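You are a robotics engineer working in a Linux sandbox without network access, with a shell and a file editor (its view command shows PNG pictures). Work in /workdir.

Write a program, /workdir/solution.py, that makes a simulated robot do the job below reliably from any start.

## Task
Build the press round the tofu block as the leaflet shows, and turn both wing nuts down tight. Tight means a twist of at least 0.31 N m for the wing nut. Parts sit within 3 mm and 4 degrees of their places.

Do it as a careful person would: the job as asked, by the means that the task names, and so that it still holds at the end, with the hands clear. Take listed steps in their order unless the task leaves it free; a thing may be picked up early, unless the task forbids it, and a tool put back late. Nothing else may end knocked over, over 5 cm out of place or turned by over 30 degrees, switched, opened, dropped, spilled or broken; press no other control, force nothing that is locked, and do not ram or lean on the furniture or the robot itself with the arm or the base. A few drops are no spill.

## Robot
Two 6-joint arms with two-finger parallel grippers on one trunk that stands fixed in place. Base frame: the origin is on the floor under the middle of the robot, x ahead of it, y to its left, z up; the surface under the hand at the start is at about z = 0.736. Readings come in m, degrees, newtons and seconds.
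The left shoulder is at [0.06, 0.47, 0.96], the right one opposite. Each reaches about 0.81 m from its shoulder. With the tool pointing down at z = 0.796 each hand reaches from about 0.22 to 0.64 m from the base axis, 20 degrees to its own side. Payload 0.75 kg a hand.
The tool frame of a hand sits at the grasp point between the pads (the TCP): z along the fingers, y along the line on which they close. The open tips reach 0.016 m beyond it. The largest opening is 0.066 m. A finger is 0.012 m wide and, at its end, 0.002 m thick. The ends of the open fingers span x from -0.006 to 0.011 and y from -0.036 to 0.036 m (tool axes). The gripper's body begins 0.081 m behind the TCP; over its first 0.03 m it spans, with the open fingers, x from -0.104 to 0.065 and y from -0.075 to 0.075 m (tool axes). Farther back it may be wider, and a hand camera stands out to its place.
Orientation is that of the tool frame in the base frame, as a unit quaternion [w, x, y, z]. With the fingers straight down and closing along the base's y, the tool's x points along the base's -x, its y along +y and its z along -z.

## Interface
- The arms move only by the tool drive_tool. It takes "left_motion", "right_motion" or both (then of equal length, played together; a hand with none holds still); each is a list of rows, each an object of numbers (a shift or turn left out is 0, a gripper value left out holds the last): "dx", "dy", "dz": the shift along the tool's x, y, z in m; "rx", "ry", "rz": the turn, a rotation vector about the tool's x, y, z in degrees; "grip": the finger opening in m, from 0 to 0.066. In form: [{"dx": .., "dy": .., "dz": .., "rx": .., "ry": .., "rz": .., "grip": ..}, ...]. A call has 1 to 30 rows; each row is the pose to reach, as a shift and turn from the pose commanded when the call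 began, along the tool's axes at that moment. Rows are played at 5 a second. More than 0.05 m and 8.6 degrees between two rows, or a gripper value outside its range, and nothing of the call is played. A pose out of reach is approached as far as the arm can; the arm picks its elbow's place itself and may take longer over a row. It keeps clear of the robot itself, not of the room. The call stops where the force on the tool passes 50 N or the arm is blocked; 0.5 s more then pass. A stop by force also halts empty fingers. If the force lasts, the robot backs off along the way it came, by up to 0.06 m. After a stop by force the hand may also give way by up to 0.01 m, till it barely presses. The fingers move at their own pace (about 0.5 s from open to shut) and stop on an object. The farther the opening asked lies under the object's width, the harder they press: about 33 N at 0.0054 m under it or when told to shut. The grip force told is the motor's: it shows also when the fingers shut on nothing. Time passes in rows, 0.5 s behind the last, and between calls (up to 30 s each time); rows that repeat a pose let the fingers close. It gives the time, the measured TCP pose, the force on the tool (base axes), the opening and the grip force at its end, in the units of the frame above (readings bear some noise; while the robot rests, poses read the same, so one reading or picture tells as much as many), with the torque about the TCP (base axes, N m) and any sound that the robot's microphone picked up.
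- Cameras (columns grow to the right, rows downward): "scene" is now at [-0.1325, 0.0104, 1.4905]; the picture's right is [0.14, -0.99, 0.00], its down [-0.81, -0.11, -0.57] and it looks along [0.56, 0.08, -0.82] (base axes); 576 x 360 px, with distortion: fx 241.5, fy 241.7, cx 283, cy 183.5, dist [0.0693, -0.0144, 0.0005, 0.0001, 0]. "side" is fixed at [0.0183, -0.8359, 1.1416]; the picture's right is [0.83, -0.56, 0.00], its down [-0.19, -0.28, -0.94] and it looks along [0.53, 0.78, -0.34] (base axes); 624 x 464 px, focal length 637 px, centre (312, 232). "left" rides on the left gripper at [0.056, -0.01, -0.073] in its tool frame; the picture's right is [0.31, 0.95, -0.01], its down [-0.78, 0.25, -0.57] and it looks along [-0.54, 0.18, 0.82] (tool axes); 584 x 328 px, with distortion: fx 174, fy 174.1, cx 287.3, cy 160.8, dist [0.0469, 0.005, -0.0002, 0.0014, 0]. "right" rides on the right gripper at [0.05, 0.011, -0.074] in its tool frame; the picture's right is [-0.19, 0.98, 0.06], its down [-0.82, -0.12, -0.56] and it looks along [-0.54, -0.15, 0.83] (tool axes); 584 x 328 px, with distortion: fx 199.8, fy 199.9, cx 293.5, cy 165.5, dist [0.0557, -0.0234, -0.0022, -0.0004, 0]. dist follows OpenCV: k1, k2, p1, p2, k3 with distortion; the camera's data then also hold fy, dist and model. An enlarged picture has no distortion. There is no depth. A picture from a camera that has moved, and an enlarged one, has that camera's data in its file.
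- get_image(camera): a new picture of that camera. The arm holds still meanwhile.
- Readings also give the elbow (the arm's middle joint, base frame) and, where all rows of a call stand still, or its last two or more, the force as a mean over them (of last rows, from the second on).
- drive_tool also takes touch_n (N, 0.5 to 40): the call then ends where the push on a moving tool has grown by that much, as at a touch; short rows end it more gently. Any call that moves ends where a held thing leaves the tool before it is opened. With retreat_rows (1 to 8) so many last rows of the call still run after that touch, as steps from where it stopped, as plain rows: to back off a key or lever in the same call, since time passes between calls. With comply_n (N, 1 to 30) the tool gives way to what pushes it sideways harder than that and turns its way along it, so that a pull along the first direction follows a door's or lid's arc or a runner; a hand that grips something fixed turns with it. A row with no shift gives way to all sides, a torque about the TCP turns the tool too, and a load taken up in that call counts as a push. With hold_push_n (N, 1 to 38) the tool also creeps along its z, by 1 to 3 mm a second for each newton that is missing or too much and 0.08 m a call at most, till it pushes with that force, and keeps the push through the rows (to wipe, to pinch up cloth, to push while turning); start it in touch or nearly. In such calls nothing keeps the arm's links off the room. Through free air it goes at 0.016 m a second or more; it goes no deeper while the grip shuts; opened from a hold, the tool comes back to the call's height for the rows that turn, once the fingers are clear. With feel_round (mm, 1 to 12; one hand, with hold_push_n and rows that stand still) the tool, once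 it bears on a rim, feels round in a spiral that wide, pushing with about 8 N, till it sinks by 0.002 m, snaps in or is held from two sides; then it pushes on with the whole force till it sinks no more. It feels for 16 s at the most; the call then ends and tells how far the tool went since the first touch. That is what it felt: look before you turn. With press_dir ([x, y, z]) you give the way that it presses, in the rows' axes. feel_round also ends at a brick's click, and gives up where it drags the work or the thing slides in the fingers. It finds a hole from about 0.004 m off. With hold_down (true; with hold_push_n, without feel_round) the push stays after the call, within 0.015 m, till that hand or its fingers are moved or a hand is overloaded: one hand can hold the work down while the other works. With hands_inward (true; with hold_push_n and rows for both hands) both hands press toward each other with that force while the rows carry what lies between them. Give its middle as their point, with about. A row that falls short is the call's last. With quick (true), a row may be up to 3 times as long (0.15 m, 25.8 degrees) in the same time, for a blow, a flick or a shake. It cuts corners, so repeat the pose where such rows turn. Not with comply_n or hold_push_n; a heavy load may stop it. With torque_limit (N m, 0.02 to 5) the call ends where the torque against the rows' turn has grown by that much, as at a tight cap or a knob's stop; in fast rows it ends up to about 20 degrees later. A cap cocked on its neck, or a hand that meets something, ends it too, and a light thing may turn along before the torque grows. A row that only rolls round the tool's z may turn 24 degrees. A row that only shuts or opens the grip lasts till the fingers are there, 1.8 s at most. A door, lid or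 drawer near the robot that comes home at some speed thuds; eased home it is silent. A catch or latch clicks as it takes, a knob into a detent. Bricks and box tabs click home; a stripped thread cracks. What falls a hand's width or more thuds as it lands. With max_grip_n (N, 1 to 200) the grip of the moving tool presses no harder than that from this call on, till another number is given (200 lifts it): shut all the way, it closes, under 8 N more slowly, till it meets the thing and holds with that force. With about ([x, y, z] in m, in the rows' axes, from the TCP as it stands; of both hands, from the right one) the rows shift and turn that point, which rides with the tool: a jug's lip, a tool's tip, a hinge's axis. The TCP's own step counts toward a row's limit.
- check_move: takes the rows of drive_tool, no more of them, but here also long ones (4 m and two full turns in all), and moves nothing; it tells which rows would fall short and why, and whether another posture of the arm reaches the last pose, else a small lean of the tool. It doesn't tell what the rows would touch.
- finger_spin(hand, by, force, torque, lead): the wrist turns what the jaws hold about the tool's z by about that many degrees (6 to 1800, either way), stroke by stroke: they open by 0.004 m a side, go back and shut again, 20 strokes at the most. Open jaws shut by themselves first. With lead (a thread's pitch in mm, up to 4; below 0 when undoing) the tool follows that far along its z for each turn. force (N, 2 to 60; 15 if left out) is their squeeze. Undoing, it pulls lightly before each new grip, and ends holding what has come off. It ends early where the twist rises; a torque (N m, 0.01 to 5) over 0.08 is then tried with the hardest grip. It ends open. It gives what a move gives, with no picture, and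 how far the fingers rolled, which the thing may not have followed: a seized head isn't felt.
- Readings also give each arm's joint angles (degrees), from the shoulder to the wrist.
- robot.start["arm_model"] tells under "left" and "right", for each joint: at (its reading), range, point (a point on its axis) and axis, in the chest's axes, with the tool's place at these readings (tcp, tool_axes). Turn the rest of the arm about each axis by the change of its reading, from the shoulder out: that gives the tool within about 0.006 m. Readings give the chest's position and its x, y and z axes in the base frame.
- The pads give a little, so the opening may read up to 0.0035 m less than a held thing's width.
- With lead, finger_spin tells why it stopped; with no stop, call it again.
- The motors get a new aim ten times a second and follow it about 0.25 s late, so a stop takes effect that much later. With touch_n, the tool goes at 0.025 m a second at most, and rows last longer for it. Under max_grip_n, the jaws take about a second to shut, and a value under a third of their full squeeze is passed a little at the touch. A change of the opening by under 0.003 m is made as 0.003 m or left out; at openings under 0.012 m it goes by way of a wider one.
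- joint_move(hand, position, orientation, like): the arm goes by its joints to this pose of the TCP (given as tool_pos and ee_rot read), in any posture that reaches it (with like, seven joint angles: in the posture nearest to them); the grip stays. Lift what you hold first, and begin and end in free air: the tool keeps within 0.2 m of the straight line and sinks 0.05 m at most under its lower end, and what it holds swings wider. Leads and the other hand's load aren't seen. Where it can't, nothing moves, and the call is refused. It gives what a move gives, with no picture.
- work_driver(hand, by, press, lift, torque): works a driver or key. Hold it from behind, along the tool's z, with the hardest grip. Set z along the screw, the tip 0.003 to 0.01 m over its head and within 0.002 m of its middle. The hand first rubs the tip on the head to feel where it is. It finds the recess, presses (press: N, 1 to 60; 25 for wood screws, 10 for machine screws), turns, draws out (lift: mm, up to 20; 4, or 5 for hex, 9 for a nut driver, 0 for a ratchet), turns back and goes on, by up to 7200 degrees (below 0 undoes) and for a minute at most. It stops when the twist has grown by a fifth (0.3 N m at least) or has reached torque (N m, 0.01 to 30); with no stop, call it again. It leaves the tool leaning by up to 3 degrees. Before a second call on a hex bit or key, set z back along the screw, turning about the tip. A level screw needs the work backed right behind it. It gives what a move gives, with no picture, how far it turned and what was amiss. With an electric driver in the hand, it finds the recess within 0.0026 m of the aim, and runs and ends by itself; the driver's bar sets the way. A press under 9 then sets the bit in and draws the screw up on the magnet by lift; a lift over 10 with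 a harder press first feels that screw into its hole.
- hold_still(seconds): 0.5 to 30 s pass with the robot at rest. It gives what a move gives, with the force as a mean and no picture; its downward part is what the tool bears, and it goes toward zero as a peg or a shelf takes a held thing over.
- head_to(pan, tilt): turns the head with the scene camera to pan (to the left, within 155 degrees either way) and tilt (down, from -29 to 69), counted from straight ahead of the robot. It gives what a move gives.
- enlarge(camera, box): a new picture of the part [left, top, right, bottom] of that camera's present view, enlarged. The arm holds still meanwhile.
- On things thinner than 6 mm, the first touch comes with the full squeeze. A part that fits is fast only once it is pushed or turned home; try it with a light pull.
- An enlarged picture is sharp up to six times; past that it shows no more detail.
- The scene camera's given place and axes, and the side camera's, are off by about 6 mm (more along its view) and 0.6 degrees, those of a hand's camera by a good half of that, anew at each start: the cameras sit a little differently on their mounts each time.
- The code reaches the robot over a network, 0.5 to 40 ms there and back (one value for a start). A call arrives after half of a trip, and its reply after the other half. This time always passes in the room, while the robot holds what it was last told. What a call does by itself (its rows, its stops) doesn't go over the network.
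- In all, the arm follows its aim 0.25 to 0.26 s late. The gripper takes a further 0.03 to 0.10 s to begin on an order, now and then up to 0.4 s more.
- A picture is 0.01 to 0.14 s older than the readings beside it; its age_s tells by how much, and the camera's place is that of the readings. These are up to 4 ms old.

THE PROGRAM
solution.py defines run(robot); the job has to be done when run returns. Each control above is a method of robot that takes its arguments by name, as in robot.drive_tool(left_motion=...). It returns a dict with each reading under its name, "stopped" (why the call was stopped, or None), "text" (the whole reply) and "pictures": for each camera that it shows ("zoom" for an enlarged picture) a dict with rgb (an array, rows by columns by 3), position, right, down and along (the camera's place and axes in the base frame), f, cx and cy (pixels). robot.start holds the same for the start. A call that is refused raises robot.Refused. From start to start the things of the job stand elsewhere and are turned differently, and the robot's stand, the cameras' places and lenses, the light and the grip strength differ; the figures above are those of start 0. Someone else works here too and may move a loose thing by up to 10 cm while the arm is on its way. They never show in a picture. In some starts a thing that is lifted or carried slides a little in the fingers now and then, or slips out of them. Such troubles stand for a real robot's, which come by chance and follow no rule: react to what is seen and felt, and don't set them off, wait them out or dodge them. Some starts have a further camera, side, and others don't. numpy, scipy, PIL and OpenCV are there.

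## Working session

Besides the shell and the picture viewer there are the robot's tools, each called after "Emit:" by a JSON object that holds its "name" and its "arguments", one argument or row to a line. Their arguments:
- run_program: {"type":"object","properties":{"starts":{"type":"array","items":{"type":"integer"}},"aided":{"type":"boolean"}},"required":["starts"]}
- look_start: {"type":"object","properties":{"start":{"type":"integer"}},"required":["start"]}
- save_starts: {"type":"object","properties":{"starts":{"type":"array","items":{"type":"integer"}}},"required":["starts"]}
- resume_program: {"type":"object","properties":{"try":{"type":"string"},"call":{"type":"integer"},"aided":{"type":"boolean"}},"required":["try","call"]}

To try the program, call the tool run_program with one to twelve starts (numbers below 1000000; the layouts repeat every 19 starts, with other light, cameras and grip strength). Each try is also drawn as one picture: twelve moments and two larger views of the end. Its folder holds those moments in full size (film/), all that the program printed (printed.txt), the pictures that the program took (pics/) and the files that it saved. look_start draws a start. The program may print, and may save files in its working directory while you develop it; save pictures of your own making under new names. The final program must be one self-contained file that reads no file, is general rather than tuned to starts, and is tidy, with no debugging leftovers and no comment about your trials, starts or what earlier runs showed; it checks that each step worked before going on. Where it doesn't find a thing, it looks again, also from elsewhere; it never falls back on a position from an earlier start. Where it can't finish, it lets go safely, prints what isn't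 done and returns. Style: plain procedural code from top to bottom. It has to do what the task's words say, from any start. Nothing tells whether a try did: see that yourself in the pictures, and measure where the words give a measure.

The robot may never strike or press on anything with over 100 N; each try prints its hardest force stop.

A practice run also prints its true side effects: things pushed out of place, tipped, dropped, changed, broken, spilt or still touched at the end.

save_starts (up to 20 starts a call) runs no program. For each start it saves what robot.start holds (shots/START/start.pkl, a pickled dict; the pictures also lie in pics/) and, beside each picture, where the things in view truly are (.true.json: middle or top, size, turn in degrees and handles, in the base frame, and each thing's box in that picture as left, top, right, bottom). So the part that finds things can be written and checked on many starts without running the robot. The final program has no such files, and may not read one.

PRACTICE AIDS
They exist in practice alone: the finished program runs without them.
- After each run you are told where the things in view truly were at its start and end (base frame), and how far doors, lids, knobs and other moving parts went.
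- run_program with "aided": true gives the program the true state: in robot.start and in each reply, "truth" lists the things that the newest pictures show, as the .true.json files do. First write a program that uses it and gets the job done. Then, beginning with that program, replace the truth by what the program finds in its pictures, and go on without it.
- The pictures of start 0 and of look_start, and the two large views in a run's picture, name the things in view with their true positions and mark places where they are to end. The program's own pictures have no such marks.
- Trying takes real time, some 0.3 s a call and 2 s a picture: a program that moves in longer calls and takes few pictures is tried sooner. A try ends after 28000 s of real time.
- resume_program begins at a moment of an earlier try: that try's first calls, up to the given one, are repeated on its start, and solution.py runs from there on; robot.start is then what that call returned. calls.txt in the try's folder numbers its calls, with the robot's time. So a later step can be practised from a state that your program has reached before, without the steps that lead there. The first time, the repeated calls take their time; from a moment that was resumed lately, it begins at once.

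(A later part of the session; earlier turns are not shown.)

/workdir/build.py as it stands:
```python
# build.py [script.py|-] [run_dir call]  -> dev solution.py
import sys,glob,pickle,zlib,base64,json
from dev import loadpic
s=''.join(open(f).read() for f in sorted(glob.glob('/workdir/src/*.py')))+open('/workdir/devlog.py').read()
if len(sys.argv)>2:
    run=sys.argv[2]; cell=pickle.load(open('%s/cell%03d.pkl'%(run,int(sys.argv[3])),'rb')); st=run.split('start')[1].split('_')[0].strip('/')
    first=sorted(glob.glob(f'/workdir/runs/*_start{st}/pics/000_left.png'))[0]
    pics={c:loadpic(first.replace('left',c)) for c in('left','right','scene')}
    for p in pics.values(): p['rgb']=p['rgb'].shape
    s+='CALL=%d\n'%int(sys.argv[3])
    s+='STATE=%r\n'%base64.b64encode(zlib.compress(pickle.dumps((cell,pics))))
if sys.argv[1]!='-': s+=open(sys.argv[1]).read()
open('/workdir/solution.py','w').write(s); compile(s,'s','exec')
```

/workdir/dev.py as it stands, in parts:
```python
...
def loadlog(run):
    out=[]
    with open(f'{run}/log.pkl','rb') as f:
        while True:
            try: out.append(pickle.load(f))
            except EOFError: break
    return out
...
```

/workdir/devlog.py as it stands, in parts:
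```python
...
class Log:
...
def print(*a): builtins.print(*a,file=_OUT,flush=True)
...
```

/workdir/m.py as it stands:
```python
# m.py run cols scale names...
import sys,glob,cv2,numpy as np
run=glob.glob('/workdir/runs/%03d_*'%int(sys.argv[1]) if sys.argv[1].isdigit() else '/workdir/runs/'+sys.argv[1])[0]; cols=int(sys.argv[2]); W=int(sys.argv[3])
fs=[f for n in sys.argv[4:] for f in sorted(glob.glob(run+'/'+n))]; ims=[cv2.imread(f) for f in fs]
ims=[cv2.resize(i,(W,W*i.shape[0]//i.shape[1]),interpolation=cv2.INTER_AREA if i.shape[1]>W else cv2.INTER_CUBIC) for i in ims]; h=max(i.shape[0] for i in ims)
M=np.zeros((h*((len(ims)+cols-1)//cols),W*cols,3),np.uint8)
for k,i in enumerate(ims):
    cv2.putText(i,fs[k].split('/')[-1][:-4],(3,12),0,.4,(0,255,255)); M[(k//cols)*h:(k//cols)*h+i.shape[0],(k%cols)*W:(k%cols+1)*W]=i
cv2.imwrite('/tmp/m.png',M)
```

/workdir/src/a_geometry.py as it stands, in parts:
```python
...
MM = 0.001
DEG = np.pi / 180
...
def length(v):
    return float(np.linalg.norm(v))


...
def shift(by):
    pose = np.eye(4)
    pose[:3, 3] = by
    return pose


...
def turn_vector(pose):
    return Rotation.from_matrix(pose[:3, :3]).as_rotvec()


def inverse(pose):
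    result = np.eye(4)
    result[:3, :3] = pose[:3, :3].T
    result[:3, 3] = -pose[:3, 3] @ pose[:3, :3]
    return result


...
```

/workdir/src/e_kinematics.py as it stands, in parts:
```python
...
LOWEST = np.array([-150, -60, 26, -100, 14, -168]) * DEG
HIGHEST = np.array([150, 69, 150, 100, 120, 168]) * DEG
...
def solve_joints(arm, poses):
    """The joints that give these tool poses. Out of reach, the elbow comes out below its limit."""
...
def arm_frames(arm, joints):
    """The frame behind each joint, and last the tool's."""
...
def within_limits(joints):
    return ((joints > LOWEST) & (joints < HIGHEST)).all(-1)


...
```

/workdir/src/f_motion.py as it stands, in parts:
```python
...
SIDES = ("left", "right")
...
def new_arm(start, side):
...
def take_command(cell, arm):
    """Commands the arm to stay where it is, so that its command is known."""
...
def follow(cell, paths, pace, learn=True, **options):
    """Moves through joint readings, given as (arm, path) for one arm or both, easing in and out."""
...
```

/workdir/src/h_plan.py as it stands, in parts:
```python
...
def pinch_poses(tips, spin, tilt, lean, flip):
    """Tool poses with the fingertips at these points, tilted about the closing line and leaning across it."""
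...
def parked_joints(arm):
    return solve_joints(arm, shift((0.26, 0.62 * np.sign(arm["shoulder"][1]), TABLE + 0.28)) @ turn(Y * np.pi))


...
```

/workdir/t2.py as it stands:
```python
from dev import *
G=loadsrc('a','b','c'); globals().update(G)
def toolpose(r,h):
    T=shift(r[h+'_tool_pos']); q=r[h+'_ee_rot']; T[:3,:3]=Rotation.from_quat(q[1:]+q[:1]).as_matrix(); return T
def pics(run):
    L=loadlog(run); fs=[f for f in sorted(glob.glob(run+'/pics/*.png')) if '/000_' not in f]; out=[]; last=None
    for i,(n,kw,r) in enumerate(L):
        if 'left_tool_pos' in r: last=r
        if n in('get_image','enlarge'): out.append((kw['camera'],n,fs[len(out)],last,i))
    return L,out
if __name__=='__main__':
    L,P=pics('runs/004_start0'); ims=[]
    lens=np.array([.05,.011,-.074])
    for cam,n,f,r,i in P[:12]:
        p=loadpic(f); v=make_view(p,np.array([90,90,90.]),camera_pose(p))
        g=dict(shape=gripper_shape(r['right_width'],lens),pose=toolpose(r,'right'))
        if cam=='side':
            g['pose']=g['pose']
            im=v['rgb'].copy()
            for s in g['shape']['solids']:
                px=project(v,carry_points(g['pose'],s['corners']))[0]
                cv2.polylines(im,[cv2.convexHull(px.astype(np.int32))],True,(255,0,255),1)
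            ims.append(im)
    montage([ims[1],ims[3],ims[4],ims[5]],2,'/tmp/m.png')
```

Emit:
{"name": "run_program", "arguments": {
  "starts": [0,2,3,6],
  "aided": true
}}

```text
start 0: the program ran to its end; ended at 490 s after 275 calls; force stops 0; side effects: none; picture: runs/021_start0/film.png
truly, at the start (base frame, m): press base middle [0.459, -0.061, 0.808], turned -88.0 degrees; tofu block middle [0.627, -0.06, 0.761], turned 99.0 degrees; narrow side board middle [0.411, 0.181, 0.747], turned -97.0 degrees; narrow side board middle [0.48, 0.214, 0.747], turned -110.0 degrees; wide end board middle [0.433, -0.247, 0.757], turned 7.0 degrees; wide end board middle [0.39, -0.29, 0.757], turned -25.0 degrees; wide side board middle [0.57, 0.168, 0.757], turned -94.0 degrees; wide side board middle [0.616, 0.169, 0.757], turned -90.0 degrees; narrow end board middle [0.426, -0.342, 0.747], turned 5.0 degrees; narrow end board middle [0.474, -0.399, 0.747], turned -6.0 degrees; pressing plate middle [0.624, -0.236, 0.754], turned -63.0 degrees; cross bar middle [0.69, 0.232, 0.746], turned -107.0 degrees; press collar middle [0.517, 0.362, 0.742], turned -59.0 degrees; press collar middle [0.544, 0.313, 0.742], turned -84.0 degrees; wing nut middle [0.487, -0.465, 0.747], turned -88.0 degrees; wing nut middle [0.627, -0.422, 0.747], turned -55.0 degrees
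truly, at the end (base frame, m): press base middle [0.352, -0.041, 0.808], turned -90.0 degrees; tofu block middle [0.352, -0.041, 0.784], turned 90.0 degrees; narrow side board middle [0.316, -0.041, 0.769], turned -90.0 degrees; narrow side board middle [0.392, -0.04, 0.769], turned -92.0 degrees; wide end board middle [0.547, -0.241, 0.75], turned 2.0 degrees; wide end board middle [0.353, -0.11, 0.78], turned 1.0 degrees; wide side board middle [0.57, 0.168, 0.757], turned -94.0 degrees; wide side board middle [0.616, 0.169, 0.757], turned -90.0 degrees; narrow end board middle [0.34, -0.366, 0.747], turned 5.0 degrees; narrow end board middle [0.474, -0.399, 0.747], turned -6.0 degrees; pressing plate middle [0.625, -0.235, 0.754], turned -63.0 degrees; cross bar middle [0.69, 0.232, 0.746], turned -107.0 degrees; press collar middle [0.517, 0.362, 0.742], turned -59.0 degrees; press collar middle [0.544, 0.313, 0.742], turned -84.0 degrees; wing nut middle [0.487, -0.465, 0.747], turned -88.0 degrees; wing nut middle [0.627, -0.422, 0.747], turned -55.0 degrees
EXC Failed('a step failed five times')
built 4 real 473 troubles 6

start 2: the program ran to its end; ended at 622 s after 405 calls; force stops 0; side effects: tp low side is still touched; picture: runs/021_start2/film.png
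truly, at the start (base frame, m): press base middle [0.456, -0.023, 0.799], turned -90.0 degrees; tofu block middle [0.61, -0.089, 0.756], turned 83.0 degrees; narrow side board middle [0.397, 0.241, 0.743], turned -80.0 degrees; narrow side board middle [0.499, 0.255, 0.743], turned -100.0 degrees; wide end board middle [0.379, -0.238, 0.752], turned -19.0 degrees; wide end board middle [0.491, -0.262, 0.752], turned 12.0 degrees; wide side board middle [0.57, 0.228, 0.752], turned -77.0 degrees; wide side board middle [0.633, 0.193, 0.752], turned -93.0 degrees; narrow end board middle [0.497, -0.348, 0.743], turned -9.0 degrees; narrow end board middle [0.37, -0.39, 0.743], turned 21.0 degrees; pressing plate middle [0.618, -0.271, 0.749], turned -92.0 degrees; cross bar middle [0.667, 0.14, 0.742], turned -96.0 degrees; press collar middle [0.486, 0.398, 0.738], turned -73.0 degrees; press collar middle [0.675, 0.36, 0.738], turned -86.0 degrees; wing nut middle [0.47, -0.447, 0.743], turned -65.0 degrees; wing nut middle [0.753, -0.348, 0.743], turned -31.0 degrees
truly, at the end (base frame, m): press base middle [0.35, -0.034, 0.799], turned -90.0 degrees; tofu block middle [0.35, -0.034, 0.777], turned 91.0 degrees; narrow side board middle [0.316, -0.035, 0.774], turned 90.0 degrees; narrow side board middle [0.383, -0.039, 0.764], turned -90.0 degrees; wide end board middle [0.379, -0.238, 0.752], turned -19.0 degrees; wide end board middle [0.491, -0.262, 0.752], turned 12.0 degrees; wide side board middle [0.57, 0.228, 0.752], turned -77.0 degrees; wide side board middle [0.633, 0.193, 0.752], turned -93.0 degrees; narrow end board middle [0.497, -0.348, 0.743], turned -9.0 degrees; narrow end board middle [0.37, -0.39, 0.743], turned 21.0 degrees; pressing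 plate middle [0.618, -0.271, 0.749], turned -92.0 degrees; cross bar middle [0.667, 0.14, 0.742], turned -96.0 degrees; press collar middle [0.486, 0.398, 0.738], turned -73.0 degrees; press collar middle [0.675, 0.36, 0.738], turned -86.0 degrees; wing nut middle [0.47, -0.447, 0.743], turned -65.0 degrees; wing nut middle [0.753, -0.348, 0.743], turned -31.0 degrees
EXC Refused('it found no way there; nothing moved')
built 2 real 534 troubles 0

start 3: the program ran to its end; ended at 637 s after 359 calls; force stops 0; side effects: tp tall end is still touched; picture: runs/021_start3/film.png
truly, at the start (base frame, m): press base middle [0.497, 0.027, 0.818], turned -94.0 degrees; tofu block middle [0.661, 0.044, 0.772], turned -98.0 degrees; narrow side board middle [0.38, 0.29, 0.758], turned -133.0 degrees; narrow side board middle [0.496, 0.261, 0.758], turned -65.0 degrees; wide end board middle [0.472, -0.18, 0.768], turned 16.0 degrees; wide end board middle [0.542, -0.22, 0.768], turned 3.0 degrees; wide side board middle [0.551, 0.288, 0.768], turned -78.0 degrees; wide side board middle [0.598, 0.251, 0.768], turned -86.0 degrees; narrow end board middle [0.521, -0.27, 0.758], turned 18.0 degrees; narrow end board middle [0.445, -0.324, 0.758], turned -7.0 degrees; pressing plate middle [0.708, -0.195, 0.765], turned -100.0 degrees; cross bar middle [0.687, 0.328, 0.757], turned -98.0 degrees; press collar middle [0.531, 0.491, 0.753], turned -78.0 degrees; press collar middle [0.447, 0.453, 0.753], turned -108.0 degrees; wing nut middle [0.562, -0.353, 0.758], turned -30.0 degrees; wing nut middle [0.69, -0.345, 0.758], turned -39.0 degrees
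truly, at the end (base frame, m): press base middle [0.355, -0.031, 0.818], turned -89.0 degrees; tofu block middle [0.355, -0.031, 0.795], turned -90.0 degrees; narrow side board middle [0.317, -0.039, 0.78], turned 88.0 degrees; narrow side board middle [0.405, -0.039, 0.781], turned -100.0 degrees; wide end board middle [0.356, -0.101, 0.804], turned 172.0 degrees; wide end board middle [0.542, -0.22, 0.768], turned 3.0 degrees; wide side board middle [0.551, 0.288, 0.768], turned -78.0 degrees; wide side board middle [0.598, 0.251, 0.768], turned -86.0 degrees; narrow end board middle [0.521, -0.27, 0.758], turned 18.0 degrees; narrow end board middle [0.445, -0.324, 0.758], turned -7.0 degrees; pressing plate middle [0.708, -0.195, 0.765], turned -100.0 degrees; cross bar middle [0.687, 0.328, 0.757], turned -98.0 degrees; press collar middle [0.531, 0.491, 0.753], turned -78.0 degrees; press collar middle [0.447, 0.453, 0.753], turned -108.0 degrees; wing nut middle [0.562, -0.353, 0.758], turned -30.0 degrees; wing nut middle [0.69, -0.345, 0.758], turned -39.0 degrees
EXC Refused('row 1 steps farther than a row can; nothing moved')
built 3 real 622 troubles 1

start 6: the program ran to its end; ended at 1641 s after 1024 calls; force stops 0; side effects: tp tall end is still touched; picture: runs/021_start6/film.png
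truly, at the start (base frame, m): press base middle [0.492, -0.068, 0.813], turned -80.0 degrees; tofu block middle [0.644, -0.077, 0.768], turned 92.0 degrees; narrow side board middle [0.442, 0.191, 0.754], turned -94.0 degrees; narrow side board middle [0.483, 0.218, 0.754], turned -99.0 degrees; wide end board middle [0.514, -0.218, 0.764], turned 3.0 degrees; wide end board middle [0.474, -0.263, 0.764], turned -23.0 degrees; wide side board middle [0.57, 0.241, 0.764], turned -98.0 degrees; wide side board middle [0.63, 0.201, 0.764], turned -87.0 degrees; narrow end board middle [0.511, -0.34, 0.754], turned -13.0 degrees; narrow end board middle [0.5, -0.404, 0.754], turned -3.0 degrees; pressing plate middle [0.638, -0.274, 0.761], turned -71.0 degrees; cross bar middle [0.699, 0.21, 0.753], turned -80.0 degrees; press collar middle [0.499, 0.366, 0.749], turned -82.0 degrees; press collar middle [0.57, 0.376, 0.749], turned -82.0 degrees; wing nut middle [0.647, -0.468, 0.754], turned -97.0 degrees; wing nut middle [0.575, -0.435, 0.754], turned -98.0 degrees
truly, at the end (base frame, m): press base middle [0.349, -0.035, 0.813], turned -90.0 degrees; tofu block middle [0.348, -0.035, 0.79], turned 89.0 degrees; narrow side board middle [0.384, -0.035, 0.776], turned -90.0 degrees; narrow side board middle [0.307, -0.056, 0.776], turned -86.0 degrees; wide end board middle [0.514, -0.218, 0.764], turned 3.0 degrees; wide end board middle [0.346, -0.106, 0.798], turned 6.0 degrees; wide side board middle [0.57, 0.241, 0.764], turned -98.0 degrees; wide side board middle [0.63, 0.201, 0.764], turned -87.0 degrees; narrow end board middle [0.511, -0.34, 0.754], turned -13.0 degrees; narrow end board middle [0.5, -0.404, 0.754], turned -3.0 degrees; pressing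 plate middle [0.638, -0.274, 0.761], turned -71.0 degrees; cross bar middle [0.699, 0.21, 0.753], turned -80.0 degrees; press collar middle [0.499, 0.366, 0.749], turned -82.0 degrees; press collar middle [0.57, 0.376, 0.749], turned -82.0 degrees; wing nut middle [0.647, -0.468, 0.754], turned -97.0 degrees; wing nut middle [0.575, -0.435, 0.754], turned -98.0 degrees
EXC Failed('a step failed five times')
built 3 real 1771 troubles 5
```

```bash
cd /workdir; cat > o.sh <<'EOF'
# o.sh run_start [from-pattern-call] : condensed out.txt
sed -e 's/views [0-9. ]*hand \[[^]]*\]//' -e 's/  */ /g' -e 's/\[ /[/g' -e 's/\. / /g' -e 's/np.True_/slide/;s/np.False_/carry/;s/array//' runs/$1/out.txt | cut -c1-${W:-170}
EOF
chmod +x o.sh; ./o.sh 021_start0 | grep -v "centre\| sink\| grip \|checkpoint" | tail -n +8 | head -90
```

```text
PLAN dish 3.4 right at [-73 25 8.] tilt -0 lean -34 w3 o13 (slide, ([-104.2, -12 , 0 , 0 , 0 , -30 ]))
 [58] look dish m 0.97/129 moved [0.9 -2.7 0 0 0 -0.6]
 pick miss [-0.7 0 -0.2 -0.2 -0.3 -0.7] opening 2.4 of 3.0900000000000007
 review tofu 0.99 [3.9 2.4 -1.1] dish 0.98 [5 6.9 -2.3]
PLAN tofu 0.5 right at [0 0 12.] tilt 12 lean 0 w52 o66 
 [75] look tofu m 0.97/169 moved [-0.1 0.1 0 0 0 -0.3]
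 pick miss [0 1 -0.9 -0 -0.2 0 ] opening 46.199999999999996 of 51.5623241949929
 [90] look tofu m 0.86/193 moved [0.5 -0.3 -2.5 0.6 -0 -0.2]
 [90] look tofu m 0.87/192 moved [0.6 -0.3 -2.6 0.5 -0.3 -0.2]
 aim (0, 0, 26, 0) 0.0
 [93] look tofu m 0.85/185 moved [0.1 0 -0.1 -0 -0.3 -0 ]
 [93] look tofu m 0.86/187 moved [0.1 0 -0.2 -0 -0.5 0 ]
 [98] look tofu m 0.85/187 moved [0 0 0 -0.1 0 -0.1]
 [98] look tofu m 0.85/185 moved [0.1 0.1 -0 -0 -0.2 -0.1]
 [106] look tofu m 0.83/184 moved [0.1 -0 -0 0.2 -0.2 0.1]
 [106] look tofu m 0.83/186 moved [0.1 -0 -0 0.1 -0.2 0 ]
 [110] look tofu m 0.98/155 moved [0.4 0.4 0.2 -0.2 0.1 0 ]
 PLACED tofu [0.6 -0.2 -0.1 -0 -0.5 0.3]
 TRUE base [0.352, -0.041, 0.808] -90.0 |tb 0 0 -24
PLAN narrow side 0.8 left at [82 -0 13.] tilt 0 lean 12 w12 o20 
 [115] look narrow side m 0.99/231 moved [-0.1 0.1 0 0 0 -0 ]
 pick miss [0.1 0.9 0.7 -0.3 -0.4 0.2] opening 10.8 of 11.6015229438734
 [124] look narrow side m 0.99/221 moved [0.3 -0.7 -0.3 0.6 0.3 0.2]
 aim (0, -35, 22, 0) 0.026166525778022007
 [127] look narrow side m 0.99/220 moved [0.1 0.1 -1.3 1.1 -2.1 -0.1]
 [131] look narrow side m 0.96/190 moved [0.1 -0.1 -0.2 0 -0.4 0 ]
 [140] look narrow side m 0.93/96 moved [0.2 0.2 0.1 -0.2 -1.1 -0.1]
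 [144] look narrow side m 0.90/118 moved [0.2 -4.3 -1 0.4 0.1 0.1]
 PLACED narrow side [0 -3.8 -0.4 -0 -0.9 -0.1]
 TRUE base [0.352, -0.041, 0.808] -90.0 |tb 0 0 -24 |ns 35 -3 -39
PLAN narrow side 1.9 left at [82 -0 14.] tilt -0 lean -12 w12 o20 
 [149] look narrow side m 1.00/241 moved [-0 0.1 0 0 0 0 ]
 pick miss [0.6 0.2 0.5 -0.3 -0.2 -0.2] opening 10.8 of 11.6015229438734
 [158] look narrow side m 0.99/223 moved [-0.1 -0.4 0.9 -0.1 -0.3 -0.1]
 aim (0, 35, 22, 0) 1.6644957547851078
 [161] look narrow side m 0.98/199 moved [0.2 0 -0.2 0.2 -0.3 0.2]
 [164] look narrow side m 0.93/202 moved [-0.1 -0 0.1 0 0.4 -0 ]
 [172] look narrow side m 0.98/198 moved [0.1 0 -0.1 0.4 -0.5 0.2]
 [183] look narrow side m 1.00/208 moved [0.3 1.3 -0.3 -0.1 -0.5 0.3]
 PLACED narrow side [0.6 1.1 -0.2 0.2 -0.7 0.1]
 TRUE base [0.352, -0.041, 0.808] -90.0 |tb 0 0 -24 |ns -36 2 -39 |ns 35 -3 -39
PLAN wide end 1.1 right at [48 0 27.] tilt 0 lean 0 w12 o38 
 [188] look wide end m 0.97/170 moved [0 -0.1 0 0 0 -0.1]
 pick miss [0.9 -0.1 -1.2 0.1 0 0 ] opening 11.4 of 12.374957806798294
 [195] look wide end m 0.96/172 moved [0.3 0.5 -0.1 -0.4 -0.5 0.5]
 aim (-67, 0, 22, 90) 0.0
 [196] STOP drive_tool stopped in row 8 (right hand): the held thing left the tool; the commanded pose is now the measured one
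Trouble: the right arm did not get there: stopped in row 8 (right hand): the held thing left the tool; the commanded pose is now the measured one.
 review plate 0.88 [0.7 0.1 -0.9] wide end 0.19 [0 0 0.] LOST dish 1.00 [-2 1.4 0.3]
 search wide end [('0.57', ([579., -236., 736.])), ('0.55', array([551., -234., 736.]))]
PLAN wide end 1.1 right at [-48 0 27.] tilt 0 lean 0 w12 o38 
 [207] look wide end m 0.89/159 moved [-0.1 0 0 0 0 0 ]
 pick miss [-0.1 0.6 1.5 -0.1 0.1 0 ] opening 11.4 of 12.374957806798294
 [216] look wide end m 0.93/164 moved [-1.7 -0.6 1 0.1 -0.5 0.9]
 aim (-67, 0, 22, 90) 0.0
 [219] look wide end m 0.93/169 moved [-0.2 0.1 0.7 -0.1 0.1 -0.3]
 [223] look wide end m 0.94/168 moved [-0.1 0.1 0.1 -0.2 0 0 ]
 rub [-0.3 0.6 12.1 0 0.1 0.3]
 rub [-1.6 -0.7 9.5 -0.4 0.3 0.2]
 rub [-2.1 -3.1 4.6 -1.1 0.5 0.5]
 [253] look wide end m 0.89/136 moved [-0.2 0 0.3 -0.3 0.7 -0.5]
 [261] look wide end m 0.96/156 moved [0.4 -0.1 -0.7 -0.8 -0.1 -0.1]
 PLACED wide end [0.5 0.1 1.8 -0.5 -0.1 0.3]
 TRUE base [0.352, -0.041, 0.808] -90.0 |tb 0 0 -24 |ns -36 0 -39 |ns 40 1 -39 |we 1 -69 -28
Trouble: no hand can take the wide end where it is.
 review narrow end 0.30 [0 0 0.] LOST
 search wide end [('0.59', ([579., -236., 736.])), ('0.53', array([551., -234., 736.]))]
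 search narrow end [('0.99', ([345., -371., 736.])), ('0.99', array([344., -371., 736.]))]
Trouble: no hand can take the wide end where it is.
 review
 search wide end [('0.56', ([579., -233., 736.])), ('0.53', array([552., -234., 736.]))]
Trouble: no hand can take the wide end where it is.
 review
 search wide end [('0.56', ([579., -236., 736.])), ('0.56', array([551., -234., 736.]))]
Trouble: no hand can take the wide end where it is.
 review
 search wide end [('0.56', ([579., -234., 736.])), ('0.53', array([552., -234., 736.]))]
Trouble: no hand can take the wide end where it is.
Traceback (most recent call last):
 File "solution.py", line 2074, in run
 try: cell=begin(robot); work(cell)
 ~~~~^^^^^^
 File "solution.py", line 2067, in work
 attempt(cell,build_in,kind); park(cell); save(cell)
 ~~~~~~~^^^^^^^^^^^^^^^^^^^^
 File "solution.py", line 1996, in attempt
 raise Failed("a step failed five times")
<run_path>.Failed: a step failed five times

EXC Failed('a step failed five times')
```

```bash
cd /workdir; ./o.sh 021_start2 | grep -v " grip \|checkpoint" | awk '/PLAN narrow side/{f=1} f' | grep -v "File\|~~\|\^\^" | head -120
```

```text
PLAN narrow side 0.9 left at [76 -0 12.] tilt 0 lean 12 w11 o19 
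 [98] look narrow side m 0.99/231 moved [0 -0 0 0 0 -0.]
 centre [1.9 -1 -0.5 0 0 0 ] 2.1
 centre [2 -1.1 -0.5 0 -0 -0.1] 2.3
 centre [-0.4 -0 0.1 0.3 0.7 -0.2] 0.6
 sink 2.7 [-1.7 0.1 4.6 0.2 0.7 0 ]
 sink 0.2 [-1.9 0.5 -0 0.4 0.6 -0.2]
 centre [-1.9 0.5 -0 0.4 0.6 -0.2] 2.1
 centre [-2.2 -0 -0.9 0.3 0.6 -0.1] 2.3
 centre [-1 -0.2 -1.2 0.2 0.3 -0 ] 1.0
 pick miss [1 0.2 1.2 -0.2 -0.3 0 ] opening 10.1 of 10.821761892319065
 [110] look narrow side m 0.98/203 moved [0.3 -0.5 -0.4 0 0.3 -0.2]
 aim (0, -35, 22, 0) 0.3274173505284665
 [113] look narrow side m 0.99/223 moved [0 -0.3 -0.1 -0.2 -0.2 -0.1]
 centre [-0.1 1.5 -0.3 0.3 0.2 0.1] 1.6
 [116] look narrow side m 0.95/178 moved [0.1 -0.2 -0.1 0.1 -0.2 0 ]
 centre [0.2 1.4 -0.6 0.3 -0 0.1] 1.6
 centre [-0.7 0.7 -2.3 -0.1 0 -0.1] 1.3
 centre [-0.9 0.9 -1.9 -0 0.1 -0.2] 1.7
 centre [1.3 -1.1 -2.1 -0.6 -0.5 -0 ] 2.0
 centre [-0.8 1 -1.8 -0 0.1 -0.2] 1.6
 centre [0.7 -0.6 -2.1 -0.5 -0.4 -0.1] 1.2
 centre [0.7 -0.6 -2.1 -0.5 -0.4 -0.1] 1.2
 centre [0.5 -0.4 -1.7 -0.5 -0.4 -0 ] 0.9
 centre [0.5 -0.4 1.2 -0.5 -0.4 -0 ] 0.9
 sink -0.6 [0.3 -0.4 -0.5 -0.5 -0.3 -0 ]
 [128] look narrow side m 0.69/114 moved [-0.1 0.3 0.5 -0.1 -0.7 -0.1]
 [128] look narrow side m 0.70/111 moved [-0.2 0.4 0.6 -0.2 -0.7 -0.1]
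 centre [0.2 -0.1 0.1 -0.5 -1 -0.1] 0.8
 centre [-0.6 -0.2 -0.2 -0.5 -0.8 0.2] 0.5
 [133] look narrow side m 0.84/131 moved [-0.2 -4.8 -0.8 0.2 0.2 -0.5]
 [133] look narrow side m 0.85/128 moved [-0.2 -4.8 -0.8 0.2 0.3 -0.5]
 PLACED narrow side [-0.3 -5.2 -0.4 -0.3 -0.5 -0.3]
 TRUE base [0.35, -0.034, 0.799] -90.0 |tb 0 0 -22 |ns 33 -5 -35
PLAN narrow side 1.0 left at [-76 0 13.] tilt 0 lean 24 w11 o19 
 [138] look narrow side m 0.99/204 moved [-0.1 -0.1 0 0 0 -0 ]
 centre [3.8 -1.4 1.2 -0.3 -0.7 0.1] 4.3
 centre [1.4 -0.7 2 -0.1 -0.1 -0.2] 1.6
 centre [-1.1 -0.1 1.9 0 0.7 -0.3] 1.3
 sink 3.0 [0.2 -0.5 4.1 0 0.3 0.1]
 sink 0.5 [0.4 -0 0.4 0.2 0.1 0 ]
 centre [0.4 -0 0.4 0.2 0.1 0 ] 0.3
 pick miss [-0.4 0 -0.4 -0.2 -0.1 -0 ] opening 10.1 of 10.821761892319065
 [148] look narrow side m 0.99/193 moved [-0.4 -0.7 0.3 0.1 -0 -0.3]
 aim (0, 35, 22, 0) 0.0
 [152] look narrow side m 0.96/124 moved [-0.4 -0.5 -0.4 -0 0.4 0.2]
 centre [-0.2 0.9 -0.7 0.6 0.2 0.2] 1.2
 [156] look narrow side m 0.97/123 moved [0.3 -0.2 0.6 0.4 -1.5 -0.1]
 [157] ["left hand out of reach, approached as far as the arm can: row 4 (row 4: the arm would meet the robot's body; short by 0.004 m and 1.0 degrees)"]
 centre [-3.2 -2.6 2.1 -0.6 0.1 -0.2] 4.7
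 centre [-2.6 -1.8 2.8 -0.4 -0.4 0.1] 3.1
 centre [-2.3 -1.6 3.9 0 -0.9 -0 ] 2.5
 centre [-2.2 -1.5 4 -0 -0.9 0.1] 2.3
 centre [-2.2 -1.4 4 0.1 -0.9 0.1] 2.2
 centre [-1.9 -0.1 4.5 0.4 -1 0.5] 1.3
 centre [-1.8 -0.1 4.6 0.4 -1.1 0.4] 1.2
 centre [-1.8 -0.1 4.6 0.4 -1.1 0.4] 1.2
 sink 4.6 [-2.7 -1.4 4.8 -0.2 0.2 0.1]
 centre [-2.7 -1.4 4.8 -0.2 0.2 0.1] 3.1
 centre [-2.4 -1.7 5 -0.2 0 0 ] 3.0
 centre [-1.8 -0.3 5.5 0.1 -0.1 0.5] 1.7
 centre [-1.7 -0.3 5.5 0.1 -0.2 0.5] 1.6
 centre [-1.7 -0.4 5.5 0.1 -0.2 0.5] 1.6
 centre [-1.7 -0.4 5.6 0.1 -0.2 0.5] 1.6
 centre [-1.7 -0.4 5.6 0.1 -0.2 0.5] 1.6
 centre [-1.7 -0.4 5.6 0.1 -0.2 0.5] 1.6
 sink 3.0 [-1.5 -0.9 5.7 0 -0.4 0.3]
 [180] ["left hand out of reach, approached as far as the arm can: row 4 (row 4: the arm would meet the robot's body; short by 0.003 m and 0.0 degrees)"]
 sink 0.5 [-1.6 -1.4 5.7 -0.1 -0.3 0.2]
 rub [-0.3 -2.8 7.1 -0.3 -0.8 -0.1]
 centre [0.3 -0.2 -2 -0 0.5 -0.1] 0.3
 sink 3.8 [0.3 -0.3 4.7 -0 0.5 -0.2]
 sink 1.3 [0.3 -0.3 4.7 -0 0.5 -0.2]
 rub [-0.5 -0.1 3.7 -0 0.7 -0.1]
 centre [-0.5 1.2 0.9 0.2 0.7 0.2] 1.5
 centre [-0.4 -0.1 2.4 -0.1 0.7 -0.1] 0.9
 centre [-0.3 -0.4 2.7 -0.2 0.7 -0.1] 0.9
 centre [-0.3 -0.4 2.7 -0.2 0.7 -0.1] 0.9
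 centre [-0.2 0.9 3.2 0.1 0.7 0.1] 1.0
 centre [-0.2 0.9 3.2 0.1 0.7 0.1] 1.0
 centre [-0.1 0.5 3.2 0 0.6 0 ] 0.6
 sink 7.6 [-0.4 0.2 9.3 -0 0.6 0.1]
 sink 5.1 [-0.1 0.2 5.9 0 0.6 -0.1]
 sink 2.6 [-0.1 0.1 4.3 -0.1 0.6 0 ]
 sink 0.1 [-0 0 4.1 -0 0.6 -0 ]
 rub [-1.7 0.1 3.2 0.2 0.9 -0.3]
 centre [-0.3 -1.3 3.8 -0.4 0.3 -0.3] 1.9
 centre [-0 -1.1 3.8 -0.4 0.3 -0.3] 1.6
 centre [-1.3 2.9 2.7 0.6 0.7 0.4] 3.6
 centre [-0.1 0.6 3.1 0.1 0.2 -0.1] 0.8
 centre [-0.1 0.6 3.1 0.1 0.2 -0.1] 0.8
 centre [-0.1 0.6 3.1 0.1 0.2 -0.1] 0.8
 centre [-0.1 0.6 3.1 0.1 0.2 -0.1] 0.8
 centre [-0.1 0.6 3.1 0.1 0.2 -0.1] 0.8
 sink 7.0 [0.1 -0.7 9.8 -0.3 0.2 -0.3]
 rub [-0.4 -0.3 9.7 -0.2 0.3 -0.3]
 centre [-0.4 -0.2 3 -0.1 -0.1 -0.4] 1.3
 centre [-0.4 -0.2 3 -0.2 -0.1 -0.3] 1.1
 centre [-0.4 -0.2 3 -0.2 -0.1 -0.3] 1.1
 centre [-0.8 2 1.2 0.4 0 0.2] 2.3
 centre [-0.6 0.3 1.2 -0.1 -0 0 ] 0.6
 sink 11.4 [-0.6 0.3 13.8 -0.1 -0 0 ]
 sink 8.9 [-0.6 0.5 12.2 -0 0.1 -0 ]
 rub [-1.3 1.7 9.7 0.5 0.6 -0.2]
 sink 6.5 [-1.1 0.5 9.4 0.1 0.2 -0.2]
 sink 4.0 [-1.4 0.6 6.8 0.2 0.2 -0.3]
 sink 1.5 [-1 0 5.5 0 0.2 -0.3]
 rub [-1.8 0.8 4.2 0.3 0.6 -0 ]
 sink 1.3 [-2.1 -1.3 4.9 -0 0.1 -0.6]
 rub [-0.8 -0.4 5 0.2 0.1 -0.3]
 centre [0.2 1.1 2.4 -0 0.1 0.2] 1.2
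 centre [0.2 1.5 2.4 0.1 0.1 0.2] 1.7
 centre [-1.6 0.6 2.4 0 0.7 -0.2] 2.4
 centre [-0.2 0.4 3.6 0.1 0.2 -0.5] 1.6
 centre [-0.1 0.2 4.1 -0 0.2 -0.4] 1.2
 centre [-0.2 -0.2 4.5 -0.2 0.2 -0.3] 1.1
 centre [-0.2 0.6 4.4 0 0.2 -0.1] 0.9
 centre [-0.2 1.1 4.4 0.1 0.2 -0.1] 1.3
 sink 9.1 [-0.3 0.2 11.9 -0.2 0.2 -0 ]
 sink 6.6 [-0.5 0.2 9.4 -0.1 0.3 -0.2]
```

```bash
cd /workdir; for s in 3 6; do echo == $s; W=150 ./o.sh 021_start$s | grep -v " grip \|checkpoint\|centre\|sink\| look \|pick miss\| aim" | tail -n +5| grep -v "File\|~~\|\^\^" | head -36; done; python - <<'EOF'
import cv2,glob,numpy as np
for s in (0,2,3,6): print(sorted(glob.glob(f'runs/021_start{s}/film/*'))[-3:])
EOF
```

```text
== 3
PLAN dish 4.0 left at [73 25 6.] tilt -0 lean -34 w3 o13 (slide, ([-160.5, 32.7, 0 , 0 , 0 , 15 ]))
 review tofu 1.00 [2.2 -4.6 1.8] dish 0.99 [1.9 -0.5 1.8]
PLAN tofu 0.0 left at [0 0 12.] tilt -12 lean -0 w51 o66 
 PLACED tofu [0.8 -0.4 -0 0.1 -0.4 -0.3]
 TRUE base [0.355, -0.031, 0.818] -89.0 |tb 0 0 -23
PLAN narrow side 0.8 left at [82 -0 13.] tilt 0 lean 12 w12 o20 
Trouble: the fingers did not get round the narrow side.
 review
PLAN narrow side 0.8 left at [82 -0 13.] tilt 0 lean 12 w12 o20 
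 PLACED narrow side [-0.2 -7.1 -0.3 -0.3 -0.7 0 ]
 TRUE base [0.355, -0.031, 0.818] -89.0 |tb 0 -1 -23 |ns 35 -7 -38
PLAN narrow side 1.1 left at [-82 0 14.] tilt 0 lean 24 w12 o20 
 PLACED narrow side [0.7 2.6 -0.4 -0.1 -0.2 -0.1]
 TRUE base [0.355, -0.031, 0.818] -89.0 |tb 0 -1 -23 |ns -36 -11 -38 |ns 35 -7 -38
PLAN wide end 1.1 right at [-48 0 27.] tilt 0 lean 0 w12 o38 
 rub [-1.2 -0.1 9.5 -0.1 -0 0.1]
 rub [-0.4 0.6 9.1 -0.2 -0.3 0.3]
 rub [0.2 0.7 9.2 -0.3 -0.3 0 ]
 rub [-0.5 0.1 9.1 -0.5 -0.5 0.1]
 rub [0.9 0 8.9 0.2 0.1 0.1]
 rub [-0.1 1.2 9 0.1 -0.2 0.2]
 rub [0.2 0.6 9 -0.1 -0.3 0.2]
 rub [-0.1 -0.3 8.8 -0.3 -0.2 0.1]
 rub [-0.1 1.7 9.1 0.1 -0.4 0.2]
 rub [0.6 0.1 9.1 -0.1 -0.5 0 ]
 rub [0.6 1.2 9.5 0 -0.5 -0.1]
 rub [0.3 0.1 9.3 -0.3 -0.5 0.1]
 rub [1.2 0.8 9.1 -0.2 -0.6 0.1]
 rub [0.5 0.8 9.4 -0.4 -0.6 -0.1]
 rub [2.2 -0.1 9 0.1 0 -0.3]
 rub [0.9 0.5 9.3 0.5 0.3 0.2]
Traceback (most recent call last):
== 6
PLAN dish 8.9 right at [0 39 7.] tilt 24 lean -22 w3 o13 (slide, ([-99.3, -39.1, 0 , 0 , 0 , -45 ]))
 [63] STOP drive_tool stopped in row 3 (right hand): the held thing left the tool; the commanded pose is now the measured one
 review tofu 0.99 [5.5 3.8 1.3] dish 0.88 [3.9 4 1.4]
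PLAN dish 7.9 right at [0 39 7.] tilt 24 lean -22 w3 o13 (slide, ([-100.9, -38.1, 0 , 0 , 0 , -45 ]))
 review tofu 0.99 [0.3 -9.1 -6.3] dish 0.85 [-3.1 -4.7 -4.7]
PLAN tofu 0.0 right at [0 0 12.] tilt 12 lean 0 w50 o66 
 PLACED tofu [0.8 0.3 -0.1 -0.3 -0.6 0.3]
 TRUE base [0.349, -0.035, 0.813] -90.0 |tb 1 0 -23
PLAN narrow side 0.8 left at [79 -0 12.] tilt 0 lean 12 w11 o19 
 PLACED narrow side [0.5 -4.6 -0.1 0 -1 0.1]
 TRUE base [0.349, -0.035, 0.813] -90.0 |tb 1 0 -23 |ns 35 -5 -37
PLAN narrow side 1.7 left at [79 -0 14.] tilt -0 lean -24 w11 o19 
 PLACED narrow side [0.9 1.4 -0 -0.3 -0.9 0.2]
 TRUE base [0.349, -0.035, 0.813] -90.0 |tb 1 0 -23 |ns 35 -5 -37 |ns -34 -11 -37
PLAN wide end 1.1 right at [-47 0 26.] tilt 0 lean 0 w12 o38 
 rub [-0.5 -0.7 10.9 -0.8 0.6 0 ]
 rub [-0.3 0.6 9.3 -0.7 0.8 -0.1]
 rub [-0.6 0.4 9.1 -0.8 0.7 0 ]
 rub [-0.6 -0.2 9.4 -0.8 0.7 -0.1]
 rub [0.7 -0.1 8.8 -0.9 0.7 -0.3]
 rub [0.3 -1 5.9 -0.9 1.1 -0.2]
 PLACED wide end [-0.2 0.9 6.4 -0.2 5.7 0 ]
Trouble: the wide end does not sit down in its place.
 review dish 0.81 [4.9 -5.3 -0.4]
PLAN wide end 1.1 right at [-47 0 26.] tilt 0 lean 0 w12 o38 
 rub [-0.2 1.5 7.7 -0.4 0.4 -0.1]
 rub [1.4 1.1 2.4 0.1 0.7 0.1]
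 rub [1.4 0.6 2.3 -0.1 0.8 0 ]
 rub [1.4 1.4 2.2 -0.2 0.6 0 ]
 rub [1.5 1.6 2.4 -0.1 0.6 0.3]
 rub [2.1 0.8 2.4 -0 0.4 -0 ]
 rub [1.2 1.8 2.4 -0.2 0.3 0.3]
 PLACED wide end [0.1 -0.5 6.4 -0.1 5.8 0.2]
Trouble: the wide end does not sit down in its place.
 review dish 0.79 [0.8 -0.4 -0.8]
PLAN wide end 1.1 right at [-47 0 26.] tilt 0 lean 0 w12 o38 
['runs/021_start0/film/09_346s.png', 'runs/021_start0/film/10_421s.png', 'runs/021_start0/film/11_490s.png']
['runs/021_start2/film/09_423s.png', 'runs/021_start2/film/10_522s.png', 'runs/021_start2/film/11_622s.png']
['runs/021_start3/film/09_428s.png', 'runs/021_start3/film/10_531s.png', 'runs/021_start3/film/11_637s.png']
['runs/021_start6/film/09_1143s.png', 'runs/021_start6/film/10_1337s.png', 'runs/021_start6/film/11_1641s.png']
```

```bash
cd /workdir; cat jl.py; sed -n 126,135p runs/021_start2/calls.txt | cut -c1-150; python jl.py runs/021_start2 left 124 134 2>&1 | head -30; python m.py 021_start2 2 700 'look128_*' 'look133_*'
```

```text
# jl.py run side first last [cell.pkl]: commands vs joints, as changes
from sim import *
import glob
np.set_printoptions(precision=2,suppress=True,linewidth=200,sign=' ',floatmode='fixed')
def track(run,side,cellf=None):
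    L=loadlog(run)
    st=pickle.load(open('shots/0/start.pkl','rb'))
    arm=new_arm(st,side); cmd=None
    if cellf:
        c=pickle.load(open(cellf,'rb')); arm=[x for x in c['arms'] if x['side']==side][0]; cmd=arm_frames(arm,arm['command'])[-1]
    for name,kw,r in L:
        if name=='joint_move' and kw['hand']==side:
            cmd=shift(kw['position']); cmd[:3,:3]=Rotation.from_quat(np.roll(kw['orientation'],-1)).as_matrix()
        elif name=='drive_tool' and side+'_motion' in kw and cmd is not None:
            w=kw[side+'_motion'][-1]; cmd=cmd@shift([w['dx'],w['dy'],w['dz']])@turn(np.r_[w['rx'],w['ry'],w['rz']]*DEG)
        else: continue
        note_readings(arm,r); yield r['n'],len(kw.get(side+'_motion',[])),arm['joints'].copy(),solve_joints(arm,cmd),r
if __name__=='__main__':
    run=glob.glob('/workdir/runs/%03d_*'%int(sys.argv[1]) if sys.argv[1].isdigit() else '/workdir/runs/'+sys.argv[1])[0]; side=sys.argv[2]; a,b=int(sys.argv[3]),int(sys.argv[4])
    q0=c0=0
    for n,rows,q,c,r in track(run,side,*sys.argv[5:]):
        if a<=n<=b: print(n,'%2d'%rows,'dc',wrap(c-c0)[:5]/DEG,'dq',wrap(q-q0)[:5]/DEG,'c-q',wrap(c-q)/DEG)
        q0,c0=q,c
126 247.7 s drive_tool
127 247.7 s get_image
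128 247.7 s enlarge
129 249.2 s drive_tool
130 251.5 s drive_tool
131 255.1 s drive_tool
132 255.1 s get_image
133 255.1 s enlarge
134 261.8 s drive_tool
135 261.8 s get_image
Traceback (most recent call last):
  File "/workdir/jl.py", line 19, in <module>
    run=glob.glob('/workdir/runs/%03d_*'%int(sys.argv[1]) if sys.argv[1].isdigit() else '/workdir/runs/'+sys.argv[1])[0]; side=sys.argv[2]; a,b=int(sys.argv[3]),int(sys.argv[4])
        ~~~~~~~~~~~~~~~~~~~~~~~~~~~~~~~~~~~~~~~~~~~~~~~~~~~~~~~~~~~~~~~~~~~~~~~~~~~~~~~~~~~~~~~~~~~~~~~~~~~~~~~~~~~~~^^^
IndexError: list index out of range
```

```bash
cd /workdir; python jl.py 021_start2 left 116 134 2>&1 | head -30; python - <<'EOF'
from sim import *
L=loadlog('runs/021_start2')
for name,kw,r in L:
    if r['n'] in (129,130,131):
        print(r['n'],r['left_width'],np.array([[w[k] for k in ('dx','dy','dz')] for w in kw['left_motion']])[:7]/MM,kw['left_motion'][0]['grip'])
EOF
```

```text
117  6 dc [-0.36 -1.95  1.88 -0.24 -1.73] dq [-0.32 -0.28  1.94 -0.10 -1.77] c-q [-0.16 -2.35  0.16 -0.39 -0.34  0.29]
118  3 dc [ 0.00  0.00  0.00 -0.19 -0.17] dq [-0.02 -0.11  0.58 -0.31 -0.72] c-q [-0.14 -2.24 -0.41 -0.28  0.20 -0.06]
119  3 dc [ 0.00  0.00  0.00  0.08 -0.45] dq [ 0.00 -0.01 -0.05 -0.00  0.16] c-q [-0.14 -2.23 -0.37 -0.19 -0.41 -0.16]
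120  3 dc [ 0.00  0.00  0.00  0.04 -0.23] dq [ 0.02  0.03 -0.11  0.01 -0.72] c-q [-0.16 -2.26 -0.26 -0.16  0.09 -0.22]
121  3 dc [ 0.00  0.00 -0.00 -0.04  0.38] dq [-0.01 -0.08  0.18  0.00  0.67] c-q [-0.15 -2.18 -0.44 -0.20 -0.20 -0.22]
122  3 dc [ 0.00  0.00  0.00  0.01 -0.33] dq [ 0.00  0.00 -0.01 -0.00 -0.62] c-q [-0.15 -2.18 -0.42 -0.19  0.09 -0.22]
123  3 dc [ 0.00  0.00  0.00  0.00  0.16] dq [ 0.00  0.00  0.00  0.00  0.00] c-q [-0.15 -2.18 -0.42 -0.19  0.25 -0.22]
124  3 dc [ 0.00  0.00  0.00  0.00  0.08] dq [-0.00 -0.14  0.20 -0.00 -0.08] c-q [-0.15 -2.04 -0.62 -0.19  0.42 -0.22]
125  3 dc [ 0.00  0.00 -0.00  0.00 -0.07] dq [ 0.00  0.00  0.00  0.00  0.00] c-q [-0.15 -2.04 -0.62 -0.19  0.35 -0.20]
126  5 dc [ 0.00  1.59  0.00 -0.06 -0.43] dq [-0.01  0.18 -0.02 -0.01 -0.11] c-q [-0.14 -0.63 -0.60 -0.24  0.03 -0.33]
129  3 dc [ 0.00  0.00  0.00 -0.08  0.18] dq [ 0.00  0.07 -0.03 -0.20  0.13] c-q [-0.14 -0.70 -0.57 -0.12  0.08 -0.16]
130  4 dc [ 0.00  0.00  0.00  0.00  0.00] dq [ 0.05 -0.05  0.01 -0.02  0.13] c-q [-0.19 -0.65 -0.58 -0.11 -0.06 -0.16]
131 15 dc [-0.02 -6.03 -2.76  0.19  6.37] dq [ 0.00 -4.19 -2.72  0.01  6.57] c-q [-0.21 -2.50 -0.62  0.08 -0.26 -0.15]
134 29 dc [ 86.00 -71.03  69.87   9.68  -4.70] dq [ 85.68 -72.53  69.20   9.58  -4.76] c-q [ 0.11 -0.99  0.05  0.18 -0.19  0.36]
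129 0.0101 [[ 0.64  0.27 -0.  ]
 [ 0.64  0.27 -0.  ]
 [ 0.64  0.27 -0.  ]] 0.0
130 0.0359 [[0. 0. 0.]
 [0. 0. 0.]
 [0. 0. 0.]
 [0. 0. 0.]] 0.0361
131 0.0359 [[ -0.87  -5.66 -20.23]
 [ -0.06  -5.61 -23.46]
 [  1.15  -5.55 -28.29]
 [  2.36  -5.48 -33.13]
 [  3.58  -5.41 -37.97]
 [  4.79  -5.34 -42.8 ]
 [  6.    -5.27 -47.64]] 0.0361
```

View /tmp/m.png

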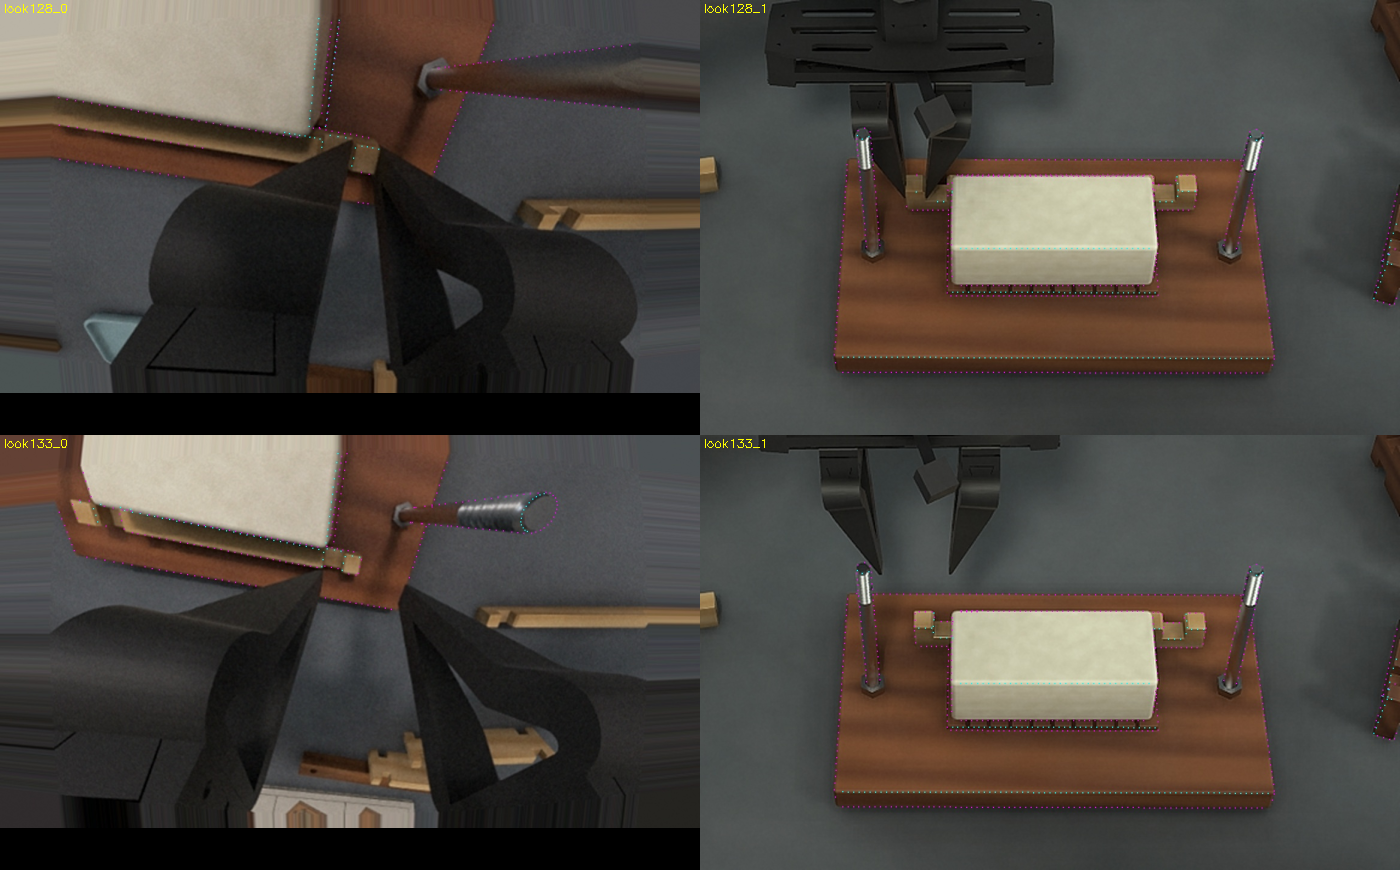

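```bash
cd /workdir; cat > /tmp/k.py <<'EOF'
def run(robot):
    import re
    robot=ROB[0]=Log(robot); start=robot.start
    cell = dict(robot=robot, arms=[new_arm(start, side) for side in SIDES], parts=[], built=[], fixtures=[])
    for arm in cell["arms"]: take_command(cell, arm)
    follow(cell, [(arm, [parked_joints(arm)]) for arm in cell["arms"]], 0.045)
    res=[]
    for arm in cell['arms']:
      s=np.sign(arm['shoulder'][1])
      for spin,tilt,lean in [(0,t,0) for t in (0,-12,-24,-34,-48)]+[(90,0,l) for l in (0,15,30)]+[(90,24,0),(90,-24,0)]:
        for flip in (0,180):
          for y,z in ((0.045,0.77),(0.11,0.77),(0.11,0.81),(0.2,0.745),(0.3,0.745)):
            xs=np.arange(0.37,0.225,-0.005); n=len(xs)
            P=pinch_poses(np.c_[xs,[s*y]*n,[z]*n],*[np.full(n,float(v)) for v in (spin,tilt,lean,flip)])
            q=solve_joints(arm,P)
            ok=within_limits(q)
            if ok.sum()<10: continue
            P=P[ok]; top=solve_joints(arm,shift((0.0,s*0.1,0.2))@P[0])
            if length(top[3:]-arm['joints'][3:])>40*DEG: follow(cell,[(arm,[np.clip(top,LOWEST,HIGHEST)])],0.045)
            o=inverse(arm_frames(arm,arm['command'])[-1])
            rows=[dict(zip(("dx", "dy", "dz", "rx", "ry", "rz", "grip"),np.r_[(o@p)[:3,3],turn_vector(o@p)/DEG,0.02].tolist())) for p in P]
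            r=robot.check_move(**{arm['side']+'_motion':rows}); res.append((arm['side'],spin,tilt,lean,flip,y,z,P,r['text']))
      follow(cell, [(arm, [parked_joints(arm)])], 0.045)
    pickle.dump(res,open('keep.pkl','wb'))
EOF
python build.py /tmp/k.py
```

```text
(no output)
```

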